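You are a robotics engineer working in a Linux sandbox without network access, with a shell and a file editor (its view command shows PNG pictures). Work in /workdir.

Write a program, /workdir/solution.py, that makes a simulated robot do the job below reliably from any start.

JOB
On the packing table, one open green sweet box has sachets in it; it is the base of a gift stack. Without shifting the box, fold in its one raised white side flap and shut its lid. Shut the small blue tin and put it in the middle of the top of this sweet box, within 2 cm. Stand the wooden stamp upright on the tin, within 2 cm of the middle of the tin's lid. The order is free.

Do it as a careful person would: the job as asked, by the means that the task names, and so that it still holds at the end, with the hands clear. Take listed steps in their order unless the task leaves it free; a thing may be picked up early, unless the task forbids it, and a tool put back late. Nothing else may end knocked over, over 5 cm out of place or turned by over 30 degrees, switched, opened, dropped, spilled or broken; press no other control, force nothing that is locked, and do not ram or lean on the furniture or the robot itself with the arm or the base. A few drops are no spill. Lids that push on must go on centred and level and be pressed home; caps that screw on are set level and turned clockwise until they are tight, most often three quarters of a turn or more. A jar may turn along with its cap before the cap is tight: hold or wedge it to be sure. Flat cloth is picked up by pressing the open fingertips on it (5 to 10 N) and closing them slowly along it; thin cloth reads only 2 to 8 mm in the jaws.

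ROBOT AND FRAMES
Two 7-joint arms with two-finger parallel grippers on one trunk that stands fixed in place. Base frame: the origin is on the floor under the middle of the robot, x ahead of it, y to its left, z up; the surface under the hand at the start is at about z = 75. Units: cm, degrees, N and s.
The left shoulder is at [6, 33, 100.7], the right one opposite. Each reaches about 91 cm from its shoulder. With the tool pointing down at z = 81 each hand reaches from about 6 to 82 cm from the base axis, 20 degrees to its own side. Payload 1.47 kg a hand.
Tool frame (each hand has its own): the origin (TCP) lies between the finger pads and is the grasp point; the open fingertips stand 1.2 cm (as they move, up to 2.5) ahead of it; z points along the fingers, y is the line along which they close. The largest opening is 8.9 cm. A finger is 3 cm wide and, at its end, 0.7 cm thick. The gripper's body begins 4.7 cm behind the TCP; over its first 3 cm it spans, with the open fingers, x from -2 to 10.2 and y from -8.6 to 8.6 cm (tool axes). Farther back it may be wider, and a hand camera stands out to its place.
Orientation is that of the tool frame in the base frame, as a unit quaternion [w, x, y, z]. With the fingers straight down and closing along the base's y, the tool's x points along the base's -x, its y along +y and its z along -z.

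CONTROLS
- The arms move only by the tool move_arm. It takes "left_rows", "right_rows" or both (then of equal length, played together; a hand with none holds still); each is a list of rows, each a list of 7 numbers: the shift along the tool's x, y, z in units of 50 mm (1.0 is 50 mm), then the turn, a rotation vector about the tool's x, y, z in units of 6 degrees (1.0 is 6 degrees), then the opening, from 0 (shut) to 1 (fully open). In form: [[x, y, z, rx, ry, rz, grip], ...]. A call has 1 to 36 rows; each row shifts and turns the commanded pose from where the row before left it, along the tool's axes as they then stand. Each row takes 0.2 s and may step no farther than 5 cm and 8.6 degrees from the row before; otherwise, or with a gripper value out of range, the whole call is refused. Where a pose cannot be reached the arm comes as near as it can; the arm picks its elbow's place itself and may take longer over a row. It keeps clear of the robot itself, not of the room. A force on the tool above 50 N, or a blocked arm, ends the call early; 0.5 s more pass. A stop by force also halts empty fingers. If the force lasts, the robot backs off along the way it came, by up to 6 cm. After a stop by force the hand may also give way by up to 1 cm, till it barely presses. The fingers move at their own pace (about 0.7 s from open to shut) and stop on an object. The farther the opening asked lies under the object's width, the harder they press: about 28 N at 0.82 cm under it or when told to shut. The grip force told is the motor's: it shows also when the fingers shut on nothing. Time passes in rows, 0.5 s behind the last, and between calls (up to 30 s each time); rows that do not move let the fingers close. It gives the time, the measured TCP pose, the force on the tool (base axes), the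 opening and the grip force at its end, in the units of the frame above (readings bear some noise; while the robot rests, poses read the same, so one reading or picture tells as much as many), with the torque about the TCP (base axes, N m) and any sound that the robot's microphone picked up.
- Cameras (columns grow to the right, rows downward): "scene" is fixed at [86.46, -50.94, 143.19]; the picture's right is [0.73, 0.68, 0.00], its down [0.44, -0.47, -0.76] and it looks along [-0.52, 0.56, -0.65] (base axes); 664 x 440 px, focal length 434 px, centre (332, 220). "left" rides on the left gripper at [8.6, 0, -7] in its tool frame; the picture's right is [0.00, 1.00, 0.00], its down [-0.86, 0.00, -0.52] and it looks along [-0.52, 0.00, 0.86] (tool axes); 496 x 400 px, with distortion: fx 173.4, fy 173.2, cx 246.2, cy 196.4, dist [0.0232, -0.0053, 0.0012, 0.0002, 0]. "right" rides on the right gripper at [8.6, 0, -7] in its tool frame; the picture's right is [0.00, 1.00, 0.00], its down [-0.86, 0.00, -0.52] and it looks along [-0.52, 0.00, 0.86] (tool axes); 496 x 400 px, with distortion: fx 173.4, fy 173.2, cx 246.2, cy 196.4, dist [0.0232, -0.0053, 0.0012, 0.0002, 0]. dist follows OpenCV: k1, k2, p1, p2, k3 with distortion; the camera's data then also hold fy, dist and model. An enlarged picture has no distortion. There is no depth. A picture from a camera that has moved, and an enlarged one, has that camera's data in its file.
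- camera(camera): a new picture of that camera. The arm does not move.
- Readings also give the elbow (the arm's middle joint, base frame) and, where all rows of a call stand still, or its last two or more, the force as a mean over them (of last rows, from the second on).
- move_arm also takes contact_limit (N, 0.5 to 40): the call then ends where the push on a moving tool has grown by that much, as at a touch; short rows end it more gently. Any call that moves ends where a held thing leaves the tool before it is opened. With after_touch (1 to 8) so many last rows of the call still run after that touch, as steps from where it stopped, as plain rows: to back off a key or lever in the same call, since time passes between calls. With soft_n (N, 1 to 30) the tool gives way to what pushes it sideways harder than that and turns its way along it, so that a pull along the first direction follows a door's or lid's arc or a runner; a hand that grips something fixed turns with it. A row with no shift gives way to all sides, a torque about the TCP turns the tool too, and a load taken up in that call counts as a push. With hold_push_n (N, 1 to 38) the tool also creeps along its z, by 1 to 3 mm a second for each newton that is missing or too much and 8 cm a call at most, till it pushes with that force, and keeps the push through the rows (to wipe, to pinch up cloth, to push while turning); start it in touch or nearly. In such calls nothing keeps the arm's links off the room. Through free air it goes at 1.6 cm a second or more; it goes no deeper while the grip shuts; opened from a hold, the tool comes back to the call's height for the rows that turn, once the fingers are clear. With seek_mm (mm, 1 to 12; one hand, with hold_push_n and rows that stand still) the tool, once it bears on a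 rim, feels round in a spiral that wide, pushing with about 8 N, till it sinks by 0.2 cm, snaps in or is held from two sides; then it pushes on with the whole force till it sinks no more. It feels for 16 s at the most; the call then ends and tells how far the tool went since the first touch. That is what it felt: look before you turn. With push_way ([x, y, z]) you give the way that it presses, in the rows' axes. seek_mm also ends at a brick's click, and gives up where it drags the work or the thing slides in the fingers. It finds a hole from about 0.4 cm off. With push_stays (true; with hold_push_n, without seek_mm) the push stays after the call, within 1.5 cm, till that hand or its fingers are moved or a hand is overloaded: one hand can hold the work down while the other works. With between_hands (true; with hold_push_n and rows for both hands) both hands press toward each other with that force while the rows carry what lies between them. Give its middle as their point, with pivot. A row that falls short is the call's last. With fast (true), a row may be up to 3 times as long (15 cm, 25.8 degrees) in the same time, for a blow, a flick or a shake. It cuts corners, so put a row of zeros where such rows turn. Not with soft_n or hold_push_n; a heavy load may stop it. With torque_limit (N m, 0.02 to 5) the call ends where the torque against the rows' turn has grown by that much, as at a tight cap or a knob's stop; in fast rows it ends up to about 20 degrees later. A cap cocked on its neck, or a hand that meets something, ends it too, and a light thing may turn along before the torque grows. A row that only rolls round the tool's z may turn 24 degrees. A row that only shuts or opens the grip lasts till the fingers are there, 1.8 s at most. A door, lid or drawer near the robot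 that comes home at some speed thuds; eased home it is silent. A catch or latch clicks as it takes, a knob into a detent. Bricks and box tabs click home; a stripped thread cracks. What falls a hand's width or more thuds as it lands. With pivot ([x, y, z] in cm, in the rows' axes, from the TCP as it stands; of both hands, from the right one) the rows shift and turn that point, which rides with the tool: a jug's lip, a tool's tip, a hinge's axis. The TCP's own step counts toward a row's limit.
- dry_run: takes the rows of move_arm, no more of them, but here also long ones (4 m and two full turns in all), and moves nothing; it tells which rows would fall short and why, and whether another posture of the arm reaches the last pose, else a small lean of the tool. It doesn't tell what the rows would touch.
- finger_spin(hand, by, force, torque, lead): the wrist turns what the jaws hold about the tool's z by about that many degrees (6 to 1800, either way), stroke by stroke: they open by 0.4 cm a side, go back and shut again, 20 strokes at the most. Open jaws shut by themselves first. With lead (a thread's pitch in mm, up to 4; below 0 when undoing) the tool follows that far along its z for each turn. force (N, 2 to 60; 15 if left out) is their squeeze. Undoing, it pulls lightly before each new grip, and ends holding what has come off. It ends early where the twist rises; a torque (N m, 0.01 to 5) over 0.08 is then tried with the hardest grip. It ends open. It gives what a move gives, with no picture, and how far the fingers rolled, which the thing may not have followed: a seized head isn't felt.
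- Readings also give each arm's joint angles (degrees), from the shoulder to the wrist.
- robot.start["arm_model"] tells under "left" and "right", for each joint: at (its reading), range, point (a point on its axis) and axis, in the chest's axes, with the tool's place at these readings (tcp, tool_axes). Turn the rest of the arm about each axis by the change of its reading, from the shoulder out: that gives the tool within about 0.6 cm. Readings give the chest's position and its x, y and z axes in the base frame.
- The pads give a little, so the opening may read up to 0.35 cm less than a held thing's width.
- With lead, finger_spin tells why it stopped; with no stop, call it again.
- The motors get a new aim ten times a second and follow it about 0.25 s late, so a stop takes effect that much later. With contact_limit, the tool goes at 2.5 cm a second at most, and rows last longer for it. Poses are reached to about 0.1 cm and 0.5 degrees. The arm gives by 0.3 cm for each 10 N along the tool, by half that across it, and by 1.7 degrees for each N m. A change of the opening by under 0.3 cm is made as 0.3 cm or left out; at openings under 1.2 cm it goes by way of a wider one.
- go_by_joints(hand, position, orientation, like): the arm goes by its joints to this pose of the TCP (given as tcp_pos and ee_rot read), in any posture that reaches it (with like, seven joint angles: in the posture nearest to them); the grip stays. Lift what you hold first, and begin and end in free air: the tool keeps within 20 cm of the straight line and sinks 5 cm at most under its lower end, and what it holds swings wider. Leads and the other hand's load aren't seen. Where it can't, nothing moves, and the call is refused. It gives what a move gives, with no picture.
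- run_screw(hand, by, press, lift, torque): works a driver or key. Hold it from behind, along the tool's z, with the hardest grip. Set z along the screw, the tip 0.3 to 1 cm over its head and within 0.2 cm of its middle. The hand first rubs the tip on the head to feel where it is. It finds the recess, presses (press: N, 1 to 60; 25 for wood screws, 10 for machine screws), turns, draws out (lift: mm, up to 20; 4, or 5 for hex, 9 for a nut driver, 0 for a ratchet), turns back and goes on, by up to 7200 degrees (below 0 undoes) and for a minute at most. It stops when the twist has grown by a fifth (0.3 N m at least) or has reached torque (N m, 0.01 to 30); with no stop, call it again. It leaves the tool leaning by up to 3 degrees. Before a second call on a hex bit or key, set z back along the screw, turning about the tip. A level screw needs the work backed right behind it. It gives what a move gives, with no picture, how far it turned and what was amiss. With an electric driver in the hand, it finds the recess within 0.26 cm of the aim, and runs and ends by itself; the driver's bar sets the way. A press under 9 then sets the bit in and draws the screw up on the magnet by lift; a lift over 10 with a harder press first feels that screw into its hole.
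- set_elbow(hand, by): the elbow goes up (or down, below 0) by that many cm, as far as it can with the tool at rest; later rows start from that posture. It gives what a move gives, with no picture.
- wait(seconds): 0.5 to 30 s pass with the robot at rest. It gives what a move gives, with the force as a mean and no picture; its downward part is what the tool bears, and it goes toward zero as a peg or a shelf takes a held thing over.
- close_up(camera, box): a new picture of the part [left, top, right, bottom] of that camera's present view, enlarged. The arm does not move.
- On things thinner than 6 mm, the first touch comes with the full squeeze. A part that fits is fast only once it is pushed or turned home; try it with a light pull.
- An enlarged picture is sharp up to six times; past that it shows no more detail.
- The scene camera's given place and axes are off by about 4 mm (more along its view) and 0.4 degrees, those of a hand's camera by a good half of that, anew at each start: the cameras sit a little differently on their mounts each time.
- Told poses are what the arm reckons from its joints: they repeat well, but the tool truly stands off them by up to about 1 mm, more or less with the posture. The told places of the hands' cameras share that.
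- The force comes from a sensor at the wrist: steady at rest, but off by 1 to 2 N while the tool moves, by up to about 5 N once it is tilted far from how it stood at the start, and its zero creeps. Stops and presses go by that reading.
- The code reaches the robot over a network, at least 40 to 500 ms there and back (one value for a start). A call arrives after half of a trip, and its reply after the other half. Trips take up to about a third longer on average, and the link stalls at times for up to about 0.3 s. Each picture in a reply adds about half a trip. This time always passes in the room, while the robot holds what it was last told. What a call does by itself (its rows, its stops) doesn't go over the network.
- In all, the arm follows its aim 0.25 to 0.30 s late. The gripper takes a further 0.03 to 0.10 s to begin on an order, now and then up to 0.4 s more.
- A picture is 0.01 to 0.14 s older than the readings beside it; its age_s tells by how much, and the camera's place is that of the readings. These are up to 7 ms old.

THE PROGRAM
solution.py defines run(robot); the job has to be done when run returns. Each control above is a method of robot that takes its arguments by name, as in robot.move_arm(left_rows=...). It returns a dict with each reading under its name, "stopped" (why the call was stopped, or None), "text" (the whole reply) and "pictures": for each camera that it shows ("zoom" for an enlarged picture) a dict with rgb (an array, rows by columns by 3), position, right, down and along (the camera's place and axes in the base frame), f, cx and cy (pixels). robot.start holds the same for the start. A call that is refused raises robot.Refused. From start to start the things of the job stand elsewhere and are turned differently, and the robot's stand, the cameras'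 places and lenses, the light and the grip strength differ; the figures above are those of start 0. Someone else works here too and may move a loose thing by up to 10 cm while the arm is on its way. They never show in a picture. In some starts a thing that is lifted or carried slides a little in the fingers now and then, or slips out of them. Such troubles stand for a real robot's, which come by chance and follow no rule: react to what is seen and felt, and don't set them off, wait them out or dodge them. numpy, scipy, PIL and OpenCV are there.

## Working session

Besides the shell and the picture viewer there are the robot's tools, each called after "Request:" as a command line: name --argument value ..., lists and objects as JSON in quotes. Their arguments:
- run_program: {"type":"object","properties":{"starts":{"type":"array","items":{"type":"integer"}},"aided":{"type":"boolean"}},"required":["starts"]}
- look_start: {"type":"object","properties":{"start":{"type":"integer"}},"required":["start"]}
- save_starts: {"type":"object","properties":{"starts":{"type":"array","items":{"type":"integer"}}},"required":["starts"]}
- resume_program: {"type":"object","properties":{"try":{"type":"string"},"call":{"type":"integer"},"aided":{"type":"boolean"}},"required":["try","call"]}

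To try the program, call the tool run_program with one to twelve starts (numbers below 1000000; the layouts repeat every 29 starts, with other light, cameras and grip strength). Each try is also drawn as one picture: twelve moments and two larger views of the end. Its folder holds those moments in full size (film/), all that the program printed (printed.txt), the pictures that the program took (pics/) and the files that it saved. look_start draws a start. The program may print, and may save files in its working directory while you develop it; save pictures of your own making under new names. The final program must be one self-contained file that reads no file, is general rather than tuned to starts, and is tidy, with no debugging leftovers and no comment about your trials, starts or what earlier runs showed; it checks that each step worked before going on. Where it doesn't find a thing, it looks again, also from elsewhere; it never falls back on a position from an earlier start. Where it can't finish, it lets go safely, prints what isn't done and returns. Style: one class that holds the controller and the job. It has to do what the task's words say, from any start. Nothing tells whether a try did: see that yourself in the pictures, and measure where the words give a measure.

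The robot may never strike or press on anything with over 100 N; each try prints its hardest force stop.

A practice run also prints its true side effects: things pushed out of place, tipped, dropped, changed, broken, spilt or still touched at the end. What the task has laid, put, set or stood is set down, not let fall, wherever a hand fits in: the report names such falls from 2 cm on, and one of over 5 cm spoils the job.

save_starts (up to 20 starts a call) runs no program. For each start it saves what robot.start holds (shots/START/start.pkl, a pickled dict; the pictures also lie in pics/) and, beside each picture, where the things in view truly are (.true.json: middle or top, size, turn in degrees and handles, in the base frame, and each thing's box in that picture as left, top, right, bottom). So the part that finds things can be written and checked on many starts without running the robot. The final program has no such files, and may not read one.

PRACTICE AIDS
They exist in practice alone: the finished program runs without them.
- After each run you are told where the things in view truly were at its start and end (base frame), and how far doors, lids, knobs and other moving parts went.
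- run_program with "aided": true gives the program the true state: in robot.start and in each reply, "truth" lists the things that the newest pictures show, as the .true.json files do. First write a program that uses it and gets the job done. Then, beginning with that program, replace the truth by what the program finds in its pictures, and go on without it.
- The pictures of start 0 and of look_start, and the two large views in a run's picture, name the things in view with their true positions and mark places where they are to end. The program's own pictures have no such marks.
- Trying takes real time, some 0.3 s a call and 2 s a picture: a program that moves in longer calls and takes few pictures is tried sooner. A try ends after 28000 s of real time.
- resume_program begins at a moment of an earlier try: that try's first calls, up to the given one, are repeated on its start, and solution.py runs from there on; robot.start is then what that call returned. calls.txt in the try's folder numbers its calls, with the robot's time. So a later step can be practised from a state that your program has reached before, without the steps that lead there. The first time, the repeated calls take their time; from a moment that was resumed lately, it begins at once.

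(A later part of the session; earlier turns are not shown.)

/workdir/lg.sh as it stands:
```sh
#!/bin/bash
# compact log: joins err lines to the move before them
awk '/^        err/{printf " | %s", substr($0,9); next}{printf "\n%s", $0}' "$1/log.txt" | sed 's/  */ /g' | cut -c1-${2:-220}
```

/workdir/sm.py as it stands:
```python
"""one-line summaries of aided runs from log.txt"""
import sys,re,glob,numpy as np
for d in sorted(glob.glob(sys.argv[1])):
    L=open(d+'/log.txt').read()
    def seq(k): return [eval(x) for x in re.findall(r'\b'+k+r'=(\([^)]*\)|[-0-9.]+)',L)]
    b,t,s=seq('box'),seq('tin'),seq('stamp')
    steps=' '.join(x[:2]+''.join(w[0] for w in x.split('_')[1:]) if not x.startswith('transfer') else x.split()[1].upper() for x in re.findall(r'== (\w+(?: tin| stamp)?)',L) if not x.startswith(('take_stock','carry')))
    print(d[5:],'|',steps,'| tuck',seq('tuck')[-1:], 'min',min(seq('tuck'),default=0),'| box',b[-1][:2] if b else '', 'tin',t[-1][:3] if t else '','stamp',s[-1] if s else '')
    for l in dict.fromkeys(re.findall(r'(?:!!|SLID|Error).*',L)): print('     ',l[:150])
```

Request:
run_program --starts '[34,40,43,44,46,47,48,50]' --aided true

```text
start 34: the program ran to its end; ended at 187 s after 98 calls; force stops 0; side effects: none; picture: runs/020_start34/film.png
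truly, at the start (base frame, cm): right packed box right dust flap middle [53.3, 11.8, 82.2], turned to 29.9 degrees (shut 0.0, open 150.0); right packed box lid middle [53.7, 18.5, 86.5], turned to 66.0 degrees (shut 0.0, open 115.0); ink pad lid middle [47.6, -9.3, 79.3], turned to 49.9 degrees (shut 0.0, open 135.0); ink pad middle [49.0, -9.3, 75.7], turned 92.0 degrees; right packed box top top [53.7, 18.5, 86.6], turned -68.0 degrees; rubber stamp middle [71.7, -33.8, 78.9], turned -88.0 degrees; right packed box tuck flap middle [50.9, 17.4, 91.7], turned to 62.1 degrees (shut 10.0, open 80.0); right packed box left dust flap middle [48.8, 23.0, 81.5], turned to -0.0 degrees (shut 0.0, open 150.0); sweet sachet middle [51.0, 17.6, 77.8], turned 22.0 degrees; packed sweet box middle [50.7, 17.3, 78.3], turned -68.0 degrees; sweet sachet middle [51.0, 17.6, 77.2], turned 22.0 degrees; sweet sachet middle [51.0, 17.6, 76.6], turned 22.0 degrees; sweet sachet middle [51.0, 17.6, 76.1], turned 22.0 degrees; sweet sachet middle [62.5, 12.2, 75.3], turned 150.0 degrees
truly, at the end (base frame, cm): right packed box right dust flap middle [53.1, 11.8, 81.5], turned to -0.0 degrees (shut 0.0, open 150.0); right packed box lid middle [50.7, 17.3, 81.6], turned to -0.0 degrees (shut 0.0, open 115.0); ink pad lid middle [50.7, 17.3, 83.2], turned to -0.0 degrees (shut 0.0, open 135.0); ink pad middle [50.6, 17.3, 82.4], turned 112.0 degrees; right packed box top top [50.7, 17.3, 81.7], turned -68.0 degrees; rubber stamp middle [50.5, 17.1, 87.3], turned -83.0 degrees; right packed box left dust flap middle [48.7, 22.9, 81.5], turned to -0.0 degrees (shut 0.0, open 150.0); tuck flap middle [50.4, 69.8, 75.0], turned to -0.3 degrees (shut 0.0, open 90.0); tuck flap middle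 [50.4, 70.1, 75.1], turned to -0.3 degrees (shut 0.0, open 90.0); tuck flap middle [45.2, 74.8, 75.7], turned to -0.0 degrees (shut 0.0, open 90.0); tuck flap middle [46.7, 74.7, 75.3], turned to 0.0 degrees (shut 0.0, open 90.0); right packed box tuck flap middle [45.9, 15.3, 80.7], turned to 9.9 degrees (shut 10.0, open 80.0); tuck flap middle [47.1, 75.4, 75.5], turned to 0.0 degrees (shut 0.0, open 90.0); upper dust flap middle [39.4, 78.1, 75.3], turned to 0.3 degrees (shut 0.0, open 90.0)
truly, parts that move: right packed box right dust flap turns from 0 (shut) to 150 (open) degrees: 29.9 at the start, -0 to 29.9 on the way, -0 at the end; right packed box lid turns from 0 (shut) to 115 (open) degrees: 66 at the start, -0 to 66 on the way, -0 at the end; ink pad lid turns from 0 (shut) to 135 (open) degrees: 49.9 at the start, -0 to 49.9 on the way, -0 at the end; right packed box tuck flap turns from 10 (shut) to 80 (open) degrees: 62.1 at the start, 1.6 to 74 on the way, 9.9 at the end; right packed box left dust flap turns from 0 (shut) to 150 (open) degrees: -0 at the start, -0 to -0 on the way, -0 at the end; tuck flap turns from 0 (shut) to 90 (open) degrees: -0.3 at the start, -0.3 to -0.3 on the way, -0.3 at the end; tuck flap turns from 0 (shut) to 90 (open) degrees: -0.3 at the start, -0.3 to -0.3 on the way, -0.3 at the end; tuck flap turns from 0 (shut) to 90 (open) degrees: -0 at the start, -0 to -0 on the way, -0 at the end
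The gift stack is built.

start 40: the program ran to its end; ended at 201 s after 98 calls; force stops 0; side effects: none; picture: runs/020_start40/film.png
truly, at the start (base frame, cm): right packed box right dust flap middle [59.1, 10.8, 82.2], turned to 29.9 degrees (shut 0.0, open 150.0); right packed box lid middle [60.1, 17.5, 86.5], turned to 66.0 degrees (shut 0.0, open 115.0); ink pad lid middle [51.9, -7.7, 79.3], turned to 49.9 degrees (shut 0.0, open 135.0); ink pad middle [53.3, -7.7, 75.7], turned 88.0 degrees; right packed box top top [60.1, 17.5, 86.6], turned -73.0 degrees; rubber stamp middle [73.6, -17.2, 78.9], turned -92.0 degrees; right packed box tuck flap middle [57.2, 16.6, 91.7], turned to 62.1 degrees (shut 10.0, open 80.0); right packed box left dust flap middle [55.5, 22.3, 81.5], turned to -0.0 degrees (shut 0.0, open 150.0); sweet sachet middle [57.3, 16.8, 77.8], turned 18.0 degrees; packed sweet box middle [57.0, 16.6, 78.3], turned -73.0 degrees; sweet sachet middle [57.3, 16.8, 77.2], turned 18.0 degrees; sweet sachet middle [57.3, 16.8, 76.6], turned 18.0 degrees; sweet sachet middle [57.3, 16.8, 76.1], turned 18.0 degrees; sweet sachet middle [68.4, 10.5, 75.3], turned 146.0 degrees
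truly, at the end (base frame, cm): right packed box right dust flap middle [58.6, 10.8, 81.5], turned to -0.0 degrees (shut 0.0, open 150.0); right packed box lid middle [56.6, 16.3, 81.6], turned to -0.0 degrees (shut 0.0, open 115.0); ink pad lid middle [56.2, 16.4, 83.2], turned to -0.0 degrees (shut 0.0, open 135.0); ink pad middle [56.1, 16.4, 82.4], turned 108.0 degrees; right packed box top top [56.5, 16.3, 81.7], turned -72.0 degrees; rubber stamp middle [56.6, 15.9, 87.3], turned -91.0 degrees; right packed box left dust flap middle [54.9, 22.1, 81.5], turned to -0.0 degrees (shut 0.0, open 150.0)
truly, parts that move: right packed box right dust flap turns from 0 (shut) to 150 (open) degrees: 29.9 at the start, -0 to 29.9 on the way, -0 at the end; right packed box lid turns from 0 (shut) to 115 (open) degrees: 66 at the start, -0 to 66 on the way, -0 at the end; ink pad lid turns from 0 (shut) to 135 (open) degrees: 49.9 at the start, -0 to 49.9 on the way, -0 at the end; right packed box tuck flap turns from 10 (shut) to 80 (open) degrees: 62.1 at the start, 3.7 to 72.1 on the way, 9.9 at the end; right packed box left dust flap turns from 0 (shut) to 150 (open) degrees: -0 at the start, -0 to -0 on the way, -0 at the end; check scale tare button slides from 0 (shut) to 2 (open) mm: -0 at the start, -0 to -0 on the way, -0 at the end
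The gift stack is built.

start 43: the program ran to its end; ended at 213 s after 96 calls; force stops 0; side effects: none; picture: runs/020_start43/film.png
truly, at the start (base frame, cm): right packed box right dust flap middle [51.8, 13.3, 82.2], turned to 29.9 degrees (shut 0.0, open 150.0); right packed box lid middle [52.2, 20.1, 86.5], turned to 66.0 degrees (shut 0.0, open 115.0); ink pad lid middle [46.3, -5.7, 79.3], turned to 49.9 degrees (shut 0.0, open 135.0); ink pad middle [47.7, -5.6, 75.7], turned 93.0 degrees; right packed box top top [52.2, 20.1, 86.6], turned -68.0 degrees; rubber stamp middle [73.3, 0.6, 78.9], turned -87.0 degrees; right packed box tuck flap middle [49.4, 18.9, 91.7], turned to 62.1 degrees (shut 10.0, open 80.0); right packed box left dust flap middle [47.2, 24.4, 81.5], turned to -0.0 degrees (shut 0.0, open 150.0); sweet sachet middle [49.5, 19.1, 77.8], turned 23.0 degrees; packed sweet box middle [49.2, 18.8, 78.3], turned -68.0 degrees; sweet sachet middle [49.5, 19.1, 77.2], turned 23.0 degrees; sweet sachet middle [66.7, 34.5, 77.1], turned -64.0 degrees; sweet sachet middle [67.7, 34.1, 77.6], turned -70.0 degrees; sweet sachet middle [65.7, 25.5, 75.8], turned -48.0 degrees; sweet sachet middle [67.6, 32.1, 76.5], turned -135.0 degrees; sweet sachet middle [67.1, 30.7, 75.3], turned 102.0 degrees
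truly, at the end (base frame, cm): right packed box right dust flap middle [51.4, 13.4, 81.5], turned to -0.0 degrees (shut 0.0, open 150.0); right packed box lid middle [48.9, 18.8, 81.6], turned to -0.0 degrees (shut 0.0, open 115.0); ink pad lid middle [49.0, 18.4, 83.2], turned to -0.0 degrees (shut 0.0, open 135.0); ink pad middle [48.9, 18.4, 82.4], turned 113.0 degrees; right packed box top top [48.9, 18.7, 81.7], turned -67.0 degrees; rubber stamp middle [48.6, 18.3, 87.3], turned -67.0 degrees; right packed box left dust flap middle [46.8, 24.3, 81.5], turned to -0.0 degrees (shut 0.0, open 150.0); right packed box tuck flap middle [44.1, 16.8, 80.7], turned to 9.9 degrees (shut 10.0, open 80.0); sweet sachet middle [49.1, 19.0, 77.8], turned 23.0 degrees; packed sweet box middle [48.9, 18.7, 78.3], turned -67.0 degrees; sweet sachet middle [49.1, 19.0, 77.2], turned 23.0 degrees; sweet sachet middle [49.1, 19.0, 76.6], turned 23.0 degrees; sweet sachet middle [49.1, 19.0, 76.1], turned 23.0 degrees; sweet sachet middle [49.0, 20.0, 75.5], turned 23.0 degrees; check scale tare button middle [53.0, -54.7, 76.9], slid to -0.0 (shut 0.0, open 0.2); sweet sachet middle [61.1, 13.8, 75.3], turned 151.0 degrees
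truly, parts that move: right packed box right dust flap turns from 0 (shut) to 150 (open) degrees: 29.9 at the start, -0 to 29.9 on the way, -0 at the end; right packed box lid turns from 0 (shut) to 115 (open) degrees: 66 at the start, -0 to 66 on the way, -0 at the end; ink pad lid turns from 0 (shut) to 135 (open) degrees: 49.9 at the start, -0 to 49.9 on the way, -0 at the end; right packed box tuck flap turns from 10 (shut) to 80 (open) degrees: 62.1 at the start, -1.2 to 71.3 on the way, 9.9 at the end; right packed box left dust flap turns from 0 (shut) to 150 (open) degrees: -0 at the start, -0 to -0 on the way, -0 at the end; tuck flap turns from 0 (shut) to 90 (open) degrees: -0.3 at the start, -0.3 to -0.3 on the way, -0.3 at the end; tuck flap turns from 0 (shut) to 90 (open) degrees: -0.3 at the start, -0.3 to -0.3 on the way, -0.3 at the end; tuck flap turns from 0 (shut) to 90 (open) degrees: -0 at the start, -0 to -0 on the way, -0 at the end
The gift stack is built.

start 44: the program ran to its end; ended at 203 s after 98 calls; force stops 0; side effects: none; picture: runs/020_start44/film.png
truly, at the start (base frame, cm): right packed box right dust flap middle [55.9, 10.2, 82.2], turned to 29.9 degrees (shut 0.0, open 150.0); right packed box lid middle [56.1, 17.0, 86.5], turned to 66.0 degrees (shut 0.0, open 115.0); ink pad lid middle [50.4, -9.5, 79.3], turned to 49.9 degrees (shut 0.0, open 135.0); ink pad middle [51.8, -9.4, 75.7], turned 94.0 degrees; right packed box top top [56.1, 17.0, 86.6], turned -66.0 degrees; rubber stamp middle [82.5, -7.4, 78.9], turned -86.0 degrees; right packed box tuck flap middle [53.4, 15.8, 91.7], turned to 62.1 degrees (shut 10.0, open 80.0); right packed box left dust flap middle [51.0, 21.3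, 81.5], turned to -0.0 degrees (shut 0.0, open 150.0); sweet sachet middle [53.4, 16.0, 77.8], turned 24.0 degrees; packed sweet box middle [53.2, 15.7, 78.3], turned -66.0 degrees; sweet sachet middle [53.4, 16.0, 77.2], turned 24.0 degrees; sweet sachet middle [53.4, 16.0, 76.6], turned 24.0 degrees; sweet sachet middle [53.4, 16.0, 76.1], turned 24.0 degrees; sweet sachet middle [65.1, 11.0, 75.3], turned 152.0 degrees; sweet sachet middle [69.4, 22.7, 75.8], turned -46.0 degrees; sweet sachet middle [70.2, 31.8, 77.1], turned -63.0 degrees
truly, at the end (base frame, cm): right packed box right dust flap middle [55.7, 10.2, 81.5], turned to -0.0 degrees (shut 0.0, open 150.0); right packed box lid middle [53.0, 15.5, 81.6], turned to -0.0 degrees (shut 0.0, open 115.0); ink pad lid middle [53.5, 15.0, 83.2], turned to -0.0 degrees (shut 0.0, open 135.0); ink pad middle [53.4, 14.9, 82.4], turned 113.0 degrees; right packed box top top [53.0, 15.5, 81.7], turned -66.0 degrees; rubber stamp middle [53.6, 15.0, 87.3], turned -82.0 degrees; right packed box left dust flap middle [50.8, 21.1, 81.5], turned to -0.0 degrees (shut 0.0, open 150.0); tuck flap middle [51.1, 68.1, 75.0], turned to -0.3 degrees (shut 0.0, open 90.0); tuck flap middle [51.1, 68.5, 75.1], turned to -0.3 degrees (shut 0.0, open 90.0); tuck flap middle [45.7, 72.9, 75.7], turned to -0.0 degrees (shut 0.0, open 90.0); tuck flap middle [47.2, 72.9, 75.3], turned to 0.0 degrees (shut 0.0, open 90.0); upper dust flap middle [39.8, 76.1, 75.3], turned to 0.3 degrees (shut 0.0, open 90.0); tuck flap middle [47.7, 73.7, 75.5], turned to 0.0 degrees (shut 0.0, open 90.0); right packed box tuck flap middle [48.3, 13.4, 80.7], turned to 9.9 degrees (shut 10.0, open 80.0); lid panel middle [51.0, 73.6, 75.2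], turned to 0.8 degrees (shut 0.0, open 90.0)
truly, parts that move: right packed box right dust flap turns from 0 (shut) to 150 (open) degrees: 29.9 at the start, -0 to 29.9 on the way, -0 at the end; right packed box lid turns from 0 (shut) to 115 (open) degrees: 66 at the start, -0 to 66 on the way, -0 at the end; ink pad lid turns from 0 (shut) to 135 (open) degrees: 49.9 at the start, -0 to 49.9 on the way, -0 at the end; right packed box tuck flap turns from 10 (shut) to 80 (open) degrees: 62.1 at the start, 0.8 to 73.1 on the way, 9.9 at the end; right packed box left dust flap turns from 0 (shut) to 150 (open) degrees: -0 at the start, -0 to -0 on the way, -0 at the end; tuck flap turns from 0 (shut) to 90 (open) degrees: -0.3 at the start, -0.3 to -0.3 on the way, -0.3 at the end; tuck flap turns from 0 (shut) to 90 (open) degrees: -0.3 at the start, -0.3 to -0.3 on the way, -0.3 at the end; tuck flap turns from 0 (shut) to 90 (open) degrees: -0 at the start, -0 to -0 on the way, -0 at the end
The gift stack is built.

start 46: the program ran to its end; ended at 213 s after 97 calls; force stops 0; side effects: none; picture: runs/020_start46/film.png
truly, at the start (base frame, cm): right packed box right dust flap middle [55.6, 12.2, 82.2], turned to 29.9 degrees (shut 0.0, open 150.0); right packed box lid middle [55.8, 19.0, 86.5], turned to 66.0 degrees (shut 0.0, open 115.0); ink pad lid middle [50.8, -10.7, 79.3], turned to 49.9 degrees (shut 0.0, open 135.0); ink pad middle [52.2, -10.6, 75.7], turned 94.0 degrees; right packed box top top [55.9, 19.0, 86.6], turned -66.0 degrees; rubber stamp middle [88.1, -9.0, 78.9], turned -86.0 degrees; right packed box tuck flap middle [53.1, 17.8, 91.7], turned to 62.1 degrees (shut 10.0, open 80.0); right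 packed box left dust flap middle [50.8, 23.2, 81.5], turned to -0.0 degrees (shut 0.0, open 150.0); sweet sachet middle [53.1, 17.9, 77.8], turned 24.0 degrees; packed sweet box middle [52.9, 17.7, 78.3], turned -66.0 degrees; sweet sachet middle [53.1, 17.9, 77.2], turned 24.0 degrees; sweet sachet middle [53.1, 17.9, 76.6], turned 24.0 degrees; sweet sachet middle [53.1, 17.9, 76.1], turned 24.0 degrees; sweet sachet middle [64.9, 13.0, 75.3], turned 152.0 degrees; sweet sachet middle [69.2, 24.7, 75.8], turned -47.0 degrees; sweet sachet middle [71.4, 20.5, 76.1], turned -37.0 degrees
truly, at the end (base frame, cm): right packed box right dust flap middle [55.3, 12.2, 81.5], turned to -0.0 degrees (shut 0.0, open 150.0); right packed box lid middle [52.7, 17.6, 81.6], turned to -0.0 degrees (shut 0.0, open 115.0); ink pad lid middle [52.7, 17.7, 83.2], turned to -0.0 degrees (shut 0.0, open 135.0); ink pad middle [52.5, 17.6, 82.4], turned 113.0 degrees; right packed box top top [52.6, 17.6, 81.7], turned -66.0 degrees; rubber stamp middle [52.3, 17.3, 87.3], turned -82.0 degrees; right packed box left dust flap middle [50.5, 23.1, 81.5], turned to -0.0 degrees (shut 0.0, open 150.0); tuck flap middle [50.9, 70.1, 75.0], turned to -0.3 degrees (shut 0.0, open 90.0); tuck flap middle [50.9, 70.5, 75.1], turned to -0.3 degrees (shut 0.0, open 90.0); tuck flap middle [45.5, 74.9, 75.7], turned to -0.0 degrees (shut 0.0, open 90.0); tuck flap middle [47.0, 74.9, 75.3], turned to 0.0 degrees (shut 0.0, open 90.0); right packed box tuck flap middle [47.9, 15.5, 80.7], turned to 9.9 degrees (shut 10.0, open 80.0); tuck flap middle [47.5, 75.6, 75.5], turned to 0.0 degrees (shut 0.0, open 90.0); upper dust flap middle [39.6, 78.1, 75.3], turned to 0.3 degrees (shut 0.0,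 open 90.0)
truly, parts that move: right packed box right dust flap turns from 0 (shut) to 150 (open) degrees: 29.9 at the start, -0 to 29.9 on the way, -0 at the end; right packed box lid turns from 0 (shut) to 115 (open) degrees: 66 at the start, -0 to 66 on the way, -0 at the end; ink pad lid turns from 0 (shut) to 135 (open) degrees: 49.9 at the start, -0 to 49.9 on the way, -0 at the end; right packed box tuck flap turns from 10 (shut) to 80 (open) degrees: 62.1 at the start, -0.9 to 73.9 on the way, 9.9 at the end; right packed box left dust flap turns from 0 (shut) to 150 (open) degrees: -0 at the start, -0 to -0 on the way, -0 at the end; tuck flap turns from 0 (shut) to 90 (open) degrees: -0.3 at the start, -0.3 to -0.3 on the way, -0.3 at the end; tuck flap turns from 0 (shut) to 90 (open) degrees: -0.3 at the start, -0.3 to -0.3 on the way, -0.3 at the end; tuck flap turns from 0 (shut) to 90 (open) degrees: -0 at the start, -0 to -0 on the way, -0 at the end
The gift stack is built.

start 47: the program ran to its end; ended at 251 s after 143 calls; force stops 0; side effects: none; picture: runs/020_start47/film.png
truly, at the start (base frame, cm): right packed box right dust flap middle [49.1, 12.7, 82.2], turned to 29.9 degrees (shut 0.0, open 150.0); right packed box lid middle [50.0, 19.5, 86.5], turned to 66.0 degrees (shut 0.0, open 115.0); ink pad lid middle [42.6, -9.5, 79.3], turned to 49.9 degrees (shut 0.0, open 135.0); ink pad middle [43.9, -9.5, 75.7], turned 89.0 degrees; right packed box top top [50.0, 19.5, 86.6], turned -72.0 degrees; rubber stamp middle [74.4, -17.0, 78.9], turned -91.0 degrees; right packed box tuck flap middle [47.2, 18.5, 91.7], turned to 62.1 degrees (shut 10.0, open 80.0); right packed box left dust flap middle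 [45.4, 24.2, 81.5], turned to -0.0 degrees (shut 0.0, open 150.0); sweet sachet middle [47.2, 18.7, 77.8], turned 19.0 degrees; sweet sachet middle [66.5, 32.3, 77.6], turned -74.0 degrees; sweet sachet middle [65.5, 32.8, 77.1], turned -68.0 degrees; sweet sachet middle [47.2, 18.7, 77.2], turned 19.0 degrees; packed sweet box middle [47.0, 18.5, 78.3], turned -72.0 degrees; sweet sachet middle [66.2, 30.4, 76.5], turned -139.0 degrees; sweet sachet middle [64.5, 38.2, 75.3], turned -88.0 degrees; sweet sachet middle [66.9, 32.1, 75.9], turned -124.0 degrees
truly, at the end (base frame, cm): right packed box right dust flap middle [49.1, 12.9, 81.5], turned to -0.0 degrees (shut 0.0, open 150.0); right packed box lid middle [47.0, 18.5, 81.6], turned to -0.0 degrees (shut 0.0, open 115.0); ink pad lid middle [47.3, 18.3, 83.2], turned to -0.0 degrees (shut 0.0, open 135.0); ink pad middle [47.2, 18.3, 82.4], turned 109.0 degrees; right packed box top top [47.0, 18.5, 81.7], turned -71.0 degrees; rubber stamp middle [47.4, 18.5, 87.3], turned -159.0 degrees; right packed box left dust flap middle [45.3, 24.2, 81.5], turned to -0.0 degrees (shut 0.0, open 150.0); right packed box tuck flap middle [42.1, 16.8, 80.7], turned to 9.9 degrees (shut 10.0, open 80.0); tuck flap middle [49.9, 70.8, 75.0], turned to -0.3 degrees (shut 0.0, open 90.0); tuck flap middle [50.0, 71.2, 75.1], turned to -0.3 degrees (shut 0.0, open 90.0); sweet sachet middle [47.2, 18.7, 77.8], turned 19.0 degrees; tuck flap middle [45.1, 76.1, 75.7], turned to -0.0 degrees (shut 0.0, open 90.0); sweet sachet middle [47.2, 18.7, 77.2], turned 19.0 degrees; packed sweet box middle [47.0, 18.5, 78.3], turned -71.0 degrees; tuck flap middle [46.6, 75.9, 75.3], turned to 0.0 degrees (shut 0.0, open 90.0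)
truly, parts that move: right packed box right dust flap turns from 0 (shut) to 150 (open) degrees: 29.9 at the start, -0 to 29.9 on the way, -0 at the end; right packed box lid turns from 0 (shut) to 115 (open) degrees: 66 at the start, -0 to 66 on the way, -0 at the end; ink pad lid turns from 0 (shut) to 135 (open) degrees: 49.9 at the start, -0 to 49.9 on the way, -0 at the end; right packed box tuck flap turns from 10 (shut) to 80 (open) degrees: 62.1 at the start, -1.9 to 72.3 on the way, 9.9 at the end; right packed box left dust flap turns from 0 (shut) to 150 (open) degrees: -0 at the start, -0 to -0 on the way, -0 at the end; tuck flap turns from 0 (shut) to 90 (open) degrees: -0.3 at the start, -0.3 to -0.3 on the way, -0.3 at the end; tuck flap turns from 0 (shut) to 90 (open) degrees: -0.3 at the start, -0.3 to -0.3 on the way, -0.3 at the end; tuck flap turns from 0 (shut) to 90 (open) degrees: -0 at the start, -0 to -0 on the way, -0 at the end
Trouble: the load slipped out of the right hand
Trouble: the load slipped out of the right hand
The gift stack is built.

start 48: the program ran to its end; ended at 226 s after 127 calls; force stops 0; side effects: none; picture: runs/020_start48/film.png
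truly, at the start (base frame, cm): right packed box right dust flap middle [50.6, 17.0, 82.2], turned to 29.9 degrees (shut 0.0, open 150.0); right packed box lid middle [51.0, 23.8, 86.5], turned to 66.0 degrees (shut 0.0, open 115.0); ink pad lid middle [45.1, -2.7, 79.3], turned to 49.9 degrees (shut 0.0, open 135.0); ink pad middle [46.4, -2.7, 75.7], turned 93.0 degrees; right packed box top top [51.1, 23.8, 86.6], turned -68.0 degrees; rubber stamp middle [59.5, -19.0, 78.9], turned -87.0 degrees; right packed box tuck flap middle [48.3, 22.7, 91.7], turned to 62.1 degrees (shut 10.0, open 80.0); right packed box left dust flap middle [46.1, 28.2, 81.5], turned to -0.0 degrees (shut 0.0, open 150.0); sweet sachet middle [48.3, 22.8, 77.8], turned 23.0 degrees; packed sweet box middle [48.1, 22.6, 78.3], turned -68.0 degrees; sweet sachet middle [48.3, 22.8, 77.2], turned 23.0 degrees; sweet sachet middle [48.3, 22.8, 76.6], turned 23.0 degrees; sweet sachet middle [48.3, 22.8, 76.1], turned 23.0 degrees; sweet sachet middle [59.9, 17.5, 75.3], turned 150.0 degrees; sweet sachet middle [64.5, 29.1, 75.8], turned -48.0 degrees; sweet sachet middle [66.6, 24.9, 76.1], turned -38.0 degrees
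truly, at the end (base frame, cm): right packed box right dust flap middle [50.2, 17.0, 81.5], turned to -0.0 degrees (shut 0.0, open 150.0); right packed box lid middle [47.7, 22.4, 81.6], turned to -0.0 degrees (shut 0.0, open 115.0); ink pad lid middle [47.8, 22.0, 83.2], turned to -0.0 degrees (shut 0.0, open 135.0); ink pad middle [47.7, 21.9, 82.4], turned 113.0 degrees; right packed box top top [47.7, 22.4, 81.7], turned -67.0 degrees; rubber stamp middle [47.6, 22.1, 87.3], turned -82.0 degrees; right packed box left dust flap middle [45.6, 28.0, 81.5], turned to -0.0 degrees (shut 0.0, open 150.0); right packed box tuck flap middle [42.9, 20.4, 80.7], turned to 9.9 degrees (shut 10.0, open 80.0); packed sweet box middle [47.7, 22.4, 78.3], turned -67.0 degrees; tuck flap middle [47.4, 75.0, 75.0], turned to -0.3 degrees (shut 0.0, open 90.0); tuck flap middle [47.5, 75.4, 75.1], turned to -0.3 degrees (shut 0.0, open 90.0); sweet sachet middle [64.3, 43.5, 75.3], turned -84.0 degrees; check scale middle [59.4, -44.5, 75.9], turned -83.0 degrees
truly, parts that move: right packed box right dust flap turns from 0 (shut) to 150 (open) degrees: 29.9 at the start, -0 to 29.9 on the way, -0 at the end; right packed box lid turns from 0 (shut) to 115 (open) degrees: 66 at the start, -0 to 66 on the way, -0 at the end; ink pad lid turns from 0 (shut) to 135 (open) degrees: 49.9 at the start, -0 to 49.9 on the way, -0 at the end; right packed box tuck flap turns from 10 (shut) to 80 (open) degrees: 62.1 at the start, 3 to 73 on the way, 9.9 at the end; right packed box left dust flap turns from 0 (shut) to 150 (open) degrees: -0 at the start, -0 to -0 on the way, -0 at the end; tuck flap turns from 0 (shut) to 90 (open) degrees: -0.3 at the start, -0.3 to -0.3 on the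 way, -0.3 at the end; tuck flap turns from 0 (shut) to 90 (open) degrees: -0.3 at the start, -0.3 to -0.3 on the way, -0.3 at the end; tuck flap turns from 0 (shut) to 90 (open) degrees: -0.3 at the start, -0.3 to -0.3 on the way, -0.3 at the end
Trouble: the fingers met something on their way to the tin
The gift stack is built.

start 50: the program ran to its end; ended at 190 s after 98 calls; force stops 0; side effects: none; picture: runs/020_start50/film.png
truly, at the start (base frame, cm): right packed box right dust flap middle [53.9, 12.9, 82.2], turned to 29.9 degrees (shut 0.0, open 150.0); right packed box lid middle [55.0, 19.6, 86.5], turned to 66.0 degrees (shut 0.0, open 115.0); ink pad lid middle [47.2, -6.0, 79.3], turned to 49.9 degrees (shut 0.0, open 135.0); ink pad middle [48.6, -6.0, 75.7], turned 87.0 degrees; right packed box top top [55.0, 19.6, 86.6], turned -73.0 degrees; rubber stamp middle [78.6, -25.5, 78.9], turned -93.0 degrees; right packed box tuck flap middle [52.1, 18.7, 91.7], turned to 62.1 degrees (shut 10.0, open 80.0); right packed box left dust flap middle [50.4, 24.4, 81.5], turned to -0.0 degrees (shut 0.0, open 150.0); sweet sachet middle [52.2, 18.9, 77.8], turned 17.0 degrees; packed sweet box middle [51.9, 18.6, 78.3], turned -73.0 degrees; sweet sachet middle [52.2, 18.9, 77.2], turned 17.0 degrees; sweet sachet middle [52.2, 18.9, 76.6], turned 17.0 degrees
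truly, at the end (base frame, cm): right packed box right dust flap middle [53.5, 12.9, 81.5], turned to -0.0 degrees (shut 0.0, open 150.0); right packed box lid middle [51.6, 18.5, 81.6], turned to -0.0 degrees (shut 0.0, open 115.0); ink pad lid middle [51.6, 18.5, 83.2], turned to -0.0 degrees (shut 0.0, open 135.0); ink pad middle [51.4, 18.5, 82.4], turned 107.0 degrees; right packed box top top [51.5, 18.5, 81.7], turned -73.0 degrees; rubber stamp middle [51.3, 18.6, 87.3], turned -73.0 degrees; right packed box left dust flap middle [50.0, 24.3, 81.5], turned to -0.0 degrees (shut 0.0, open 150.0); right packed box tuck flap middle [46.6, 17.0, 80.7], turned to 9.9 degrees (shut 10.0, open 80.0)
truly, parts that move: right packed box right dust flap turns from 0 (shut) to 150 (open) degrees: 29.9 at the start, -0 to 29.9 on the way, -0 at the end; right packed box lid turns from 0 (shut) to 115 (open) degrees: 66 at the start, -0 to 66 on the way, -0 at the end; ink pad lid turns from 0 (shut) to 135 (open) degrees: 49.9 at the start, -0 to 49.9 on the way, -0 at the end; right packed box tuck flap turns from 10 (shut) to 80 (open) degrees: 62.1 at the start, -1.5 to 73.1 on the way, 9.9 at the end; right packed box left dust flap turns from 0 (shut) to 150 (open) degrees: -0 at the start, -0 to -0 on the way, -0 at the end; check scale tare button slides from 0 (shut) to 2 (open) mm: -0 at the start, -0 to -0 on the way, -0 at the end
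The gift stack is built.
```

```bash
cd /workdir && python3 sm.py 'runs/020*'; ./lg.sh runs/020*47 190 | sed -n '/== transfer tin/,$p' | head -110
```

```text
020_start34 | seb fof lol tut lol sht TIN STAMP | tuck [9.9] min 1.6 | box (50.7, 17.3) tin (50.6, 17.3, 82.4) stamp (50.5, 17.1, 87.3, -83.0, 0)
020_start40 | seb fof lol tut lol sht TIN STAMP | tuck [9.9] min 3.7 | box (56.5, 16.3) tin (56.1, 16.4, 82.4) stamp (56.6, 15.9, 87.3, -91.0, 0)
020_start43 | seb fof lol tut lol sht TIN STAMP | tuck [9.9] min -1.2 | box (48.9, 18.7) tin (48.9, 18.4, 82.4) stamp (48.6, 18.3, 87.3, -67.0, 0)
      SLID [ 0.32  0.2  -0.68] [ 0.  1. -2.]
020_start44 | seb fof lol tut lol sht TIN STAMP | tuck [9.9] min 0.8 | box (53.0, 15.5) tin (53.4, 14.9, 82.4) stamp (53.6, 15.0, 87.3, -82.0, 0)
020_start46 | seb fof lol tut lol sht TIN STAMP | tuck [9.9] min -0.9 | box (52.6, 17.6) tin (52.5, 17.6, 82.4) stamp (52.3, 17.3, 87.3, -82.0, 0)
      SLID [-0.18 -0.19  0.18] [-2.  2.  4.]
020_start47 | seb fof lol tut lol sht TIN TIN leg TIN STAMP leg STAMP | tuck [9.9] min -1.9 | box (47.0, 18.5) tin (47.2, 18.3, 82.4) stamp (47.4, 18.5, 87.3, -159.0, 0)
      !!  the load slipped out of the right hand
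      SLID [-0.01  0.14  0.18] [-0. -8.  4.]
020_start48 | seb fof lol tut lol sht TIN leg TIN STAMP | tuck [9.9] min 3.0 | box (47.7, 22.4) tin (47.7, 21.9, 82.4) stamp (47.6, 22.1, 87.3, -82.0, 0)
      !!  the fingers met something on their way to the tin
020_start50 | seb fof lol tut lol sht TIN STAMP | tuck [9.9] min -1.5 | box (51.5, 18.5) tin (51.4, 18.5, 82.4) stamp (51.3, 18.6, 87.3, -73.0, 0)
== transfer tin
62 dry l every row is in reach
 plan left grasp yaw 89 tilt 0 release yaw -251 tilt 0 cpu 0.2
63 l 129.2 [43.7, -9.43, 88.95] F [0.2, -0.1, -0.4] w 8.9 q 34 24 17..-38 
64 left tin [44.2 -9.5 75.7] yaw -1 tilt 0 lid 0.0 q 0.88 err 0.20
65 l 130.7 [44.22, -9.4, 82.74] F [0.3, 0.2, -0.1] w 8.9 q 35 29 15..-36 tin=(42.3,-4.7,75.7,88.0,0)
66 left tin [42.5 -5. 75.7] yaw -2 tilt 0 lid 0.0 q 0.82 err 0.35
67 l 132.0 [44.19, -9.49, 89.07] F [0.4, -0.2, 0.0] w 8.9 q 33 24 17..-38 
== take_stock
68 weak1 tin [42.6 -6.3 75.7] yaw -1 tilt 0 lid 0.0 q 0.51 err 1.62
68 left tin [42.6 -4.5 75.7] yaw -2 tilt 0 lid 0.0 q 0.87 err 0.35
68 left stamp None
69 right stamp [ 74. -17.2 78.9] yaw -1 tilt 0 lid 0.0 q 0.93 err 0.46
70 left box None
71 l 136.4 [42.25, 16.75, 102.04] F [0.6, 0.2, -0.4] w 8.9 q 24 -26 6..-123 
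72 left box [47.1 18.3 78.3] yaw 19 tilt 0 lid 0.0 q 0.71 flap 0 err 0.21
== transfer tin
73 l 140.1 [33.82, 47.92, 108.02] F [0.3, 0.2, -0.3] w 8.9 q 10 -46 -24..-151 
74 dry r every row is in reach
 plan right grasp yaw -92 tilt 0 release yaw -71 tilt 0 cpu 0.2
75 r 144.1 [42.52, -4.5, 89.01] F [-0.7, 0.2, 0.9] w 8.9 q 25 4 13..-50 
76 right tin [42.2 -4.7 75.7] yaw -2 tilt 0 lid 0.0 q 0.87 err 0.14
77 r 145.6 [42.15, -4.82, 82.62] F [-0.1, 0.0, 0.6] w 8.9 q 25 10 13..-48 
78 right tin [42.2 -4.8 75.7] yaw -2 tilt 0 lid 0.0 q 0.90 err 0.14
79 r 148.8 [42.26, -4.68, 77.04] F [-0.4, 0.1, 0.1] w 8.9 q 26 18 12..-46 
80 r 150.5 [42.26, -4.66, 77.05] F [-0.6, 0.0, 0.8] w 7.2 q 26 18 12..-45 tin=(42.3,-4.6,75.7,88.0,0)
== carry right tin
81 r 151.9 [40.95, -3.29, 80.41] F [-0.3, -0.2, 0.5] w 0.96 q 27 13 14..-45 stopped in row 5 (right hand): the held thing left the tool; the commanded pose is now the tin=(42.2,-4.7,75.7,89.
!! the load slipped out of the right hand
!! the load slipped out of the right hand
== let_go
82 l 152.7 [33.84, 47.88, 108.01] F [0.3, 0.2, -0.4] w 8.9 q 10 -46 -24..-151 
83 r 154.5 [40.84, -3.33, 92.46] F [-0.8, -0.3, 0.5] w 0.0 q 26 0 15..-49 
84 r 155.9 [40.84, -3.3, 92.47] F [-0.4, -0.2, 0.5] w 8.9 q 26 0 15..-49 
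== take_stock
85 weak1 tin [41.8 -3.8 79. ] yaw -0 tilt 0 lid 0.0 q 0.58 err 3.46
85 right tin [42. -4.8 75.7] yaw -1 tilt 0 lid 0.0 q 0.88 err 0.22
86 right stamp [ 74.1 -16.7 78.9] yaw -1 tilt 0 lid 0.0 q 0.92 err 0.43
86 right box None
87 r 160.3 [33.99, -48.0, 108.09] F [-0.5, 0.4, 0.0] w 8.9 q 16 -48 -28..-148 
88 l 163.4 [42.41, 16.63, 101.98] F [0.4, 0.1, -0.3] w 8.9 q 26 -25 5..-122 
89 left box [47.1 18.4 78.3] yaw 19 tilt 0 lid 0.0 q 0.71 flap 0 err 0.16
== transfer tin
90 dry l every row is in reach
 plan left grasp yaw 89 tilt 0 release yaw -251 tilt 0 cpu 0.2
91 l 167.3 [42.05, -4.75, 89.15] F [0.5, 0.1, -0.4] w 8.9 q 30 15 17..-41 
92 left tin [42.4 -4.6 75.7] yaw -1 tilt 0 lid 0.0 q 0.88 err 0.18
93 l 168.8 [42.35, -4.66, 82.63] F [0.3, 0.2, -0.5] w 8.9 q 31 21 16..-39 
94 left tin [42.3 -4.6 75.7] yaw -1 tilt 0 lid 0.0 q 0.89 err 0.15
95 l 171.9 [42.31, -4.61, 77.17] F [0.4, 0.2, -0.4] w 8.9 q 32 28 15..-37 
96 l 173.4 [42.31, -4.6, 77.17] F [0.1, 0.1, -0.4] w 7.2 q 32 28 15..-37 tin=(42.3,-4.7,75.7,89.0,0)
== carry left tin
97 l 176.7 [34.75, 7.64, 81.62] F [0.4, 0.3, -1.1] w 7.2 q 25 -1 16..-41 tin=(34.7,7.6,80.1,99.0,0)
98 inhand tin [34.9 7.6 80.2] yaw 9 tilt 1 lid 0.0 q 0.88 err 0.24
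99 l 180.3 [47.12, 18.32, 85.28] F [0.3, 0.4, -1.2] w 7.2 q 14 3 5..-51 tin=(47.1,18.2,83.8,109.0,0)
100 pic tin=(47.2,18.2,83.9,109.0,1)
100 inhand tin [47.3 18.3 84. ] yaw 19 tilt 1 lid 0.0 q 0.88 err 0.18
101 l 181.3 [47.12, 18.33, 85.05] F [0.3, 0.1, -1.2] w 7.2 q 14 4 5..-50 tin=(47.1,18.2,83.6,109.0,0)
102 l 184.4 [47.13, 18.34, 84.11] F [0.4, 0.4, -0.1] w 7.2 q 14 5 5..-50 TOUCH tin=(47.1,18.3,82.4,109.0,0)
103 l 185.4 [47.13, 18.33, 84.11] F [0.5, 0.4, -0.2] w 8.9 q 14 5 5..-50 
104 l 187.6 [47.13, 18.35, 96.12] F [0.5, 0.4, -0.8] w 8.9 q 14 -6 5..-51 
== take_stock
105 left tin [47.3 18.4 82.4] yaw 19 tilt 0 lid 0.0 q 0.89 err 0.25
105 left stamp None
106 right stamp [ 74. -17.1 78.9] yaw -1 tilt 0 lid 0.0 q 0.93 err 0.46
107 left box [47.1 18.6 78.3] yaw 19 tilt 0 lid 0.0 q 0.68 flap 0 err 0.12
== transfer stamp
108 l 191.8 [33.87, 47.99, 107.93] F [0.5, 0.2, -0.5] w 8.9 q 12 -46 -26..-150 
109 dry r every row is in reach
 plan right grasp yaw -15 tilt 30 release yaw -10 tilt 30 cpu 0.3
110 r 195.9 [67.97, -15.55, 92.22] F [-2.4, 0.7, -1.1] w 8.9 q 34 22 -16..-129 
111 right stamp [ 74.4 -17.1 78.9] yaw -1 tilt 0 lid 0.0 q 0.91 err 0.12
112 r 197.4 [71.66, -16.37, 86.57] F [-2.4, 0.5, -0.9] w 8.9 q 30 33 -15..-130 
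113 right stamp [ 74.4 -17.1 78.9] yaw -1 tilt 0 lid 0.0 q 0.90 err 0.07
114 r 200.6 [74.16, -17.1, 81.76] F [-2.5, 0.8, -0.6] w 8.9 q 28 42 -15..-131 
115 r 202.0 [74.17, -17.08, 81.71] F [-2.3, 1.2, -1.0] w 2.91 q 28 42 -15..-131 stamp=(74.3,-17.1,79.0,-91.0,1)
== carry right stamp
116 r 205.4 [63.87, -3.49, 84.66] F [-2.0, 0.9, -0.8] w 0.0 q 48 32 -20..-113 stopped in row 15 (right hand): the held thing left the tool; the commanded pose is now th stamp=(61.5,-6.5,76.5
!! the load slipped out of the right hand
!! the load slipped out of the right hand
== let_go
117 l 206.2 [33.87, 47.99, 107.93] F [0.3, 0.3, -0.4] w 8.9 q 12 -46 -26..-150 
118 r 207.9 [58.92, -2.4, 95.28] F [-2.3, 1.3, -1.0] w 0.0 q 53 16 -19..-113 
119 r 209.3 [58.92, -2.37, 95.31] F [-2.4, 1.4, -0.8] w 8.9 q 53 16 -19..-113 
== take_stock
119 right tin None
120 left tin [47.4 18.2 82.4] yaw 19 tilt 0 lid 0.0 q 0.92 err 0.30
121 weak1 stamp [62.6 -4.6 81.8] yaw -45 tilt 0 lid 0.0 q 0.33 err 5.75
121 right stamp [61.7 -6.8 76.5] yaw -1 tilt 90 lid 0.0 q 0.95 err 0.33
121 right box None
122 r 215.0 [33.93, -47.93, 108.07] F [-1.3, 0.8, 0.0] w 8.9 q 30 -54 -34..-139 
123 l 218.0 [42.38, 16.68, 101.99] F [0.2, 0.6, -0.4] w 8.9 q 29 -26 2..-122 
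124 left box [47.1 18.4 78.3] yaw 19 tilt 0 lid 0.0 q 0.57 flap 0 err 0.19
== transfer stamp
125 l 221.5 [33.94, 48.04, 108.14] F [0.2, 0.4, -0.4] w 8.9 q 13 -47 -26..-150 
126 dry r every row is in reach
 plan right grasp yaw -1 tilt 0 release yaw -71 tilt 90 cpu 0.1
127 r 225.6 [59.27, -6.74, 89.77] F [-0.4, 0.3, 0.3] w 8.9 q 53 32 -34..-164 
128 right stamp [61.7 -6.6 76.5] yaw -1 tilt 90 lid 0.0 q 0.94 err 0.28
129 r 227.1 [59.28, -6.64, 83.27] F [-0.4, 0.7, 0.5] w 8.9 q 53 36 -32..-166 
130 right stamp [61.8 -6.6 76.5] yaw -1 tilt 90 lid 0.0 q 0.95 err 0.30
131 r 230.2 [59.28, -6.57, 77.76] F [-0.5, 0.4, 0.5] w 8.9 q 52 42 -30..-169 
132 r 231.6 [59.28, -6.55, 77.78] F [-0.7, 0.6, 0.7] w 2.94 q 52 42 -30..-169 stamp=(61.5,-6.6,76.5,-90.0,90)
== carry right stamp
133 r 235.4 [52.32, 7.89, 88.51] F [1.2, -1.1, 3.4] w 2.94 q 34 43 -14..-144 stamp=(53.1,8.3,85.9,-127.0,38)
134 pic stamp=(53.0,8.3,85.9,-127.0,38)
134 inhand stamp [53.1 8.2 85.9] yaw -48 tilt 37 lid 0.0 q 0.90 err 0.17
 SLID [-0.01 0.14 0.18] [-0. -8. 4.]
135 r 238.3 [47.82, 17.41, 91.44] F [0.3, -2.1, 4.9] w 2.94 q 33 40 -4..-132 stamp=(47.4,18.6,89.0,-159.0,0)
136 inhand stamp [47.3 18.4 88.9] yaw -70 tilt 1 lid 0.0 q 0.92 err 0.23
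```

```bash
cd /workdir && ./lg.sh runs/020*48 190 | sed -n '/== transfer tin/,$p' | head -24;  for s in 34 40 43 44 46 47 48 50; do echo == $s; ./lg.sh runs/020*start$s 200 | sed -n '/== tuck/,/== lower/p' | grep 'box=' | cut -c1-170; done
```

```text
== transfer tin
74 r 143.8 [33.98, -47.95, 108.0] F [0.0, 0.0, 0.0] w 8.88 q 6 -45 -22..-154 
75 dry l every row is in reach
 plan left grasp yaw -267 tilt 0 release yaw -248 tilt 0 cpu 0.2
76 l 148.3 [46.18, -2.54, 89.16] F [-0.2, 0.1, 0.1] w 8.88 q 29 17 14..-42 
77 left tin [46.7 -2.8 75.7] yaw 3 tilt 0 lid 0.0 q 0.87 err 0.33
78 l 150.0 [46.75, -2.86, 82.6] F [0.2, 0.1, 0.2] w 8.88 q 29 24 13..-41 
79 left tin [46.7 -2.8 75.7] yaw 3 tilt 0 lid 0.0 q 0.86 err 0.29
80 l 153.4 [46.8, -2.89, 77.84] F [-0.1, 0.6, 2.9] w 8.93 q 30 29 12..-40 TOUCH tin=(54.8,-3.2,75.7,91.0,0)
!! the fingers met something on their way to the tin
== let_go
81 l 154.2 [46.77, -2.85, 77.87] F [0.2, 0.2, 3.3] w 8.88 q 30 30 12..-40 
82 l 156.1 [46.76, -2.73, 89.75] F [0.5, 0.3, 0.1] w 8.88 q 28 18 15..-43 tin=(54.8,-3.2,75.7,90.0,0)
83 l 157.0 [46.78, -2.75, 89.73] F [0.1, 0.0, 0.2] w 8.88 q 28 18 15..-43 
84 r 157.8 [33.98, -47.96, 108.0] F [-0.2, 0.0, 0.0] w 8.88 q 6 -45 -22..-154 
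== take_stock
85 weak1 tin [46.7 -2.7 75.7] yaw 3 tilt 0 lid 0.0 q 0.00 err 8.10
85 left tin [55.2 -3.5 75.7] yaw 0 tilt 0 lid 0.0 q 0.88 err 0.47
85 left stamp None
86 right stamp [ 59.1 -19. 78.9] yaw 3 tilt 0 lid 0.0 q 0.94 err 0.41
87 left box [48.1 23. 78.3] yaw 22 tilt 0 lid 0.0 q 0.61 flap 0 err 0.76
88 l 162.4 [42.84, 19.92, 101.93] F [0.2, -0.6, -0.2] w 8.88 q 23 -27 4..-124 
89 left box [47.6 22. 78.3] yaw 23 tilt 0 lid 0.0 q 0.69 flap 0 err 0.43
== transfer tin
== 34
25 l 48.1 [56.62, 21.11, 83.15] F [0.4, 0.5, 0.1] w 0.0 q 1 30 -0..-91 box=(50.7,17.3,78.3,-68.0,0)
29 r 61.3 [48.03, 16.26, 84.69] F [-1.5, -0.5, 0.1] w 5.31 q 48 33 4..-51 heard: thud lid=14.2 tuck=1.6 box=(50.8,17.4,78.3,-68.0,0)
30 r 66.3 [48.23, 16.3, 84.33] F [0.0, 0.8, 1.1] w 5.31 q 44 40 8..-57 lid=7.0 tuck=5.2 box=(50.7,17.3,78.3,-68.0,0)
31 r 69.3 [47.36, 15.98, 84.66] F [0.0, 0.3, -0.2] w 5.27 q 47 32 5..-51 lid=6.9 box=(50.6,17.3,78.3,-68.0,0)
== 40
25 l 52.4 [62.94, 19.67, 83.07] F [1.3, -0.3, 0.2] w 0.0 q 14 45 -17..-93 box=(56.7,16.4,78.3,-72.0,0)
29 r 66.2 [54.01, 15.5, 84.85] F [-0.9, -0.2, 0.2] w 5.32 q 44 39 4..-52 heard: thud lid=14.9 tuck=3.7 box=(56.8,16.4,78.3,-72.0,0)
30 r 71.7 [54.13, 15.55, 84.28] F [0.2, 0.3, 2.0] w 5.35 q 42 47 7..-58 lid=5.0 tuck=6.1 box=(56.6,16.4,78.3,-72.0,0)
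31 r 74.8 [53.36, 15.28, 84.68] F [0.0, -0.2, 0.1] w 5.28 q 44 39 4..-52 lid=4.2 tuck=6.5 box=(56.5,16.3,78.3,-72.0,0)
== 43
25 l 56.4 [55.15, 22.24, 83.07] F [0.1, 0.1, -0.1] w 0.0 q 17 29 -20..-97 box=(49.1,18.8,78.3,-67.0,0)
29 r 71.1 [46.63, 17.45, 84.76] F [-1.4, -0.8, -0.1] w 5.31 q 41 34 15..-44 heard: thud lid=14.4 tuck=-1.2 box=(49.1,18.8,78.3,-68.0,0)
30 r 76.4 [46.66, 17.45, 84.32] F [0.9, -0.3, 1.8] w 5.37 q 38 40 18..-51 lid=7.0 tuck=5.1 box=(48.9,18.8,78.3,-68.0,0)
31 r 79.7 [45.95, 17.14, 84.74] F [0.2, 0.0, 0.1] w 5.28 q 40 33 16..-45 lid=6.3 tuck=5.4 box=(48.9,18.7,78.3,-67.0,0)
== 44
26 l 52.7 [59.21, 19.02, 83.07] F [0.2, 0.0, -0.1] w 0.0 q 12 35 -12..-91 box=(53.1,15.7,78.3,-66.0,0)
30 r 66.6 [50.65, 14.05, 84.8] F [-1.7, -0.5, 0.2] w 5.32 q 48 33 -0..-59 heard: thud lid=14.3 tuck=0.8 box=(53.2,15.7,78.3,-66.0,0)
31 r 72.1 [50.89, 13.93, 84.43] F [0.4, 0.3, 2.0] w 5.36 q 44 39 3..-64 lid=7.4 tuck=4.8 box=(53.1,15.6,78.3,-66.0,0)
32 r 75.0 [50.08, 13.68, 84.65] F [-0.1, 0.1, 0.0] w 5.28 q 48 32 0..-59 lid=6.6 tuck=5.3 box=(53.0,15.5,78.3,-66.0,0)
== 46
25 l 54.8 [58.66, 21.54, 83.14] F [0.5, 1.2, 0.1] w 0.0 q 12 34 -14..-94 box=(52.8,17.6,78.3,-66.0,0)
30 r 74.3 [50.3, 16.51, 84.36] F [0.8, 0.4, 1.4] w 5.36 q 36 44 18..-56 lid=7.7 tuck=4.8 box=(52.7,17.6,78.3,-66.0,0)
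31 r 77.4 [49.58, 16.21, 84.65] F [0.0, 0.5, 0.6] w 5.28 q 38 36 15..-50 lid=6.9 tuck=5.2 box=(52.6,17.6,78.3,-66.0,0)
== 47
29 r 61.4 [44.44, 17.44, 84.79] F [-2.9, -0.9, 0.1] w 5.31 q 42 32 15..-37 heard: thud lid=14.4 tuck=-1.9 box=(47.1,18.5,78.3,-71.0,0)
30 r 66.5 [44.53, 17.41, 84.38] F [-0.5, -0.3, 0.8] w 5.31 q 39 38 19..-45 lid=7.3 tuck=4.9 box=(46.9,18.5,78.3,-71.0,0)
== 48
25 l 50.1 [53.89, 25.91, 83.08] F [0.3, -0.2, 0.6] w 0.0 q 15 28 -22..-101 box=(47.8,22.4,78.3,-67.0,0)
29 r 63.8 [45.2, 20.97, 84.75] F [-1.5, -0.5, 0.1] w 5.33 q 42 39 19..-39 heard: thud lid=14.6 tuck=3.0 box=(47.9,22.4,78.3,-67.0,0)
30 r 69.5 [45.5, 21.12, 84.35] F [0.6, -0.6, 1.6] w 5.4 q 40 46 22..-47 lid=7.9 tuck=4.7 box=(47.8,22.4,78.3,-67.0,0)
31 r 72.8 [44.6, 20.81, 84.65] F [0.1, -0.3, 0.2] w 5.28 q 41 38 19..-39 lid=7.0 tuck=5.1 box=(47.7,22.4,78.3,-67.0,0)
== 50
25 l 48.2 [57.88, 21.86, 83.12] F [0.3, -0.7, 0.0] w 0.0 q 9 34 -11..-97 box=(51.7,18.6,78.3,-73.0,0)
29 r 61.5 [48.98, 17.89, 84.87] F [-2.2, -0.8, 0.3] w 5.31 q 46 37 7..-43 heard: thud lid=11.6 tuck=-1.5 box=(51.8,18.6,78.3,-73.0,0)
30 r 67.1 [49.14, 17.89, 84.33] F [-0.4, -0.5, 2.0] w 5.31 q 43 44 11..-50 lid=7.5 tuck=5.0 box=(51.6,18.5,78.3,-73.0,0)
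31 r 70.2 [48.27, 17.61, 84.64] F [0.1, -0.3, 0.0] w 5.28 q 46 36 8..-43 lid=7.1 tuck=5.1 box=(51.5,18.5,78.3,-73.0,0)
```

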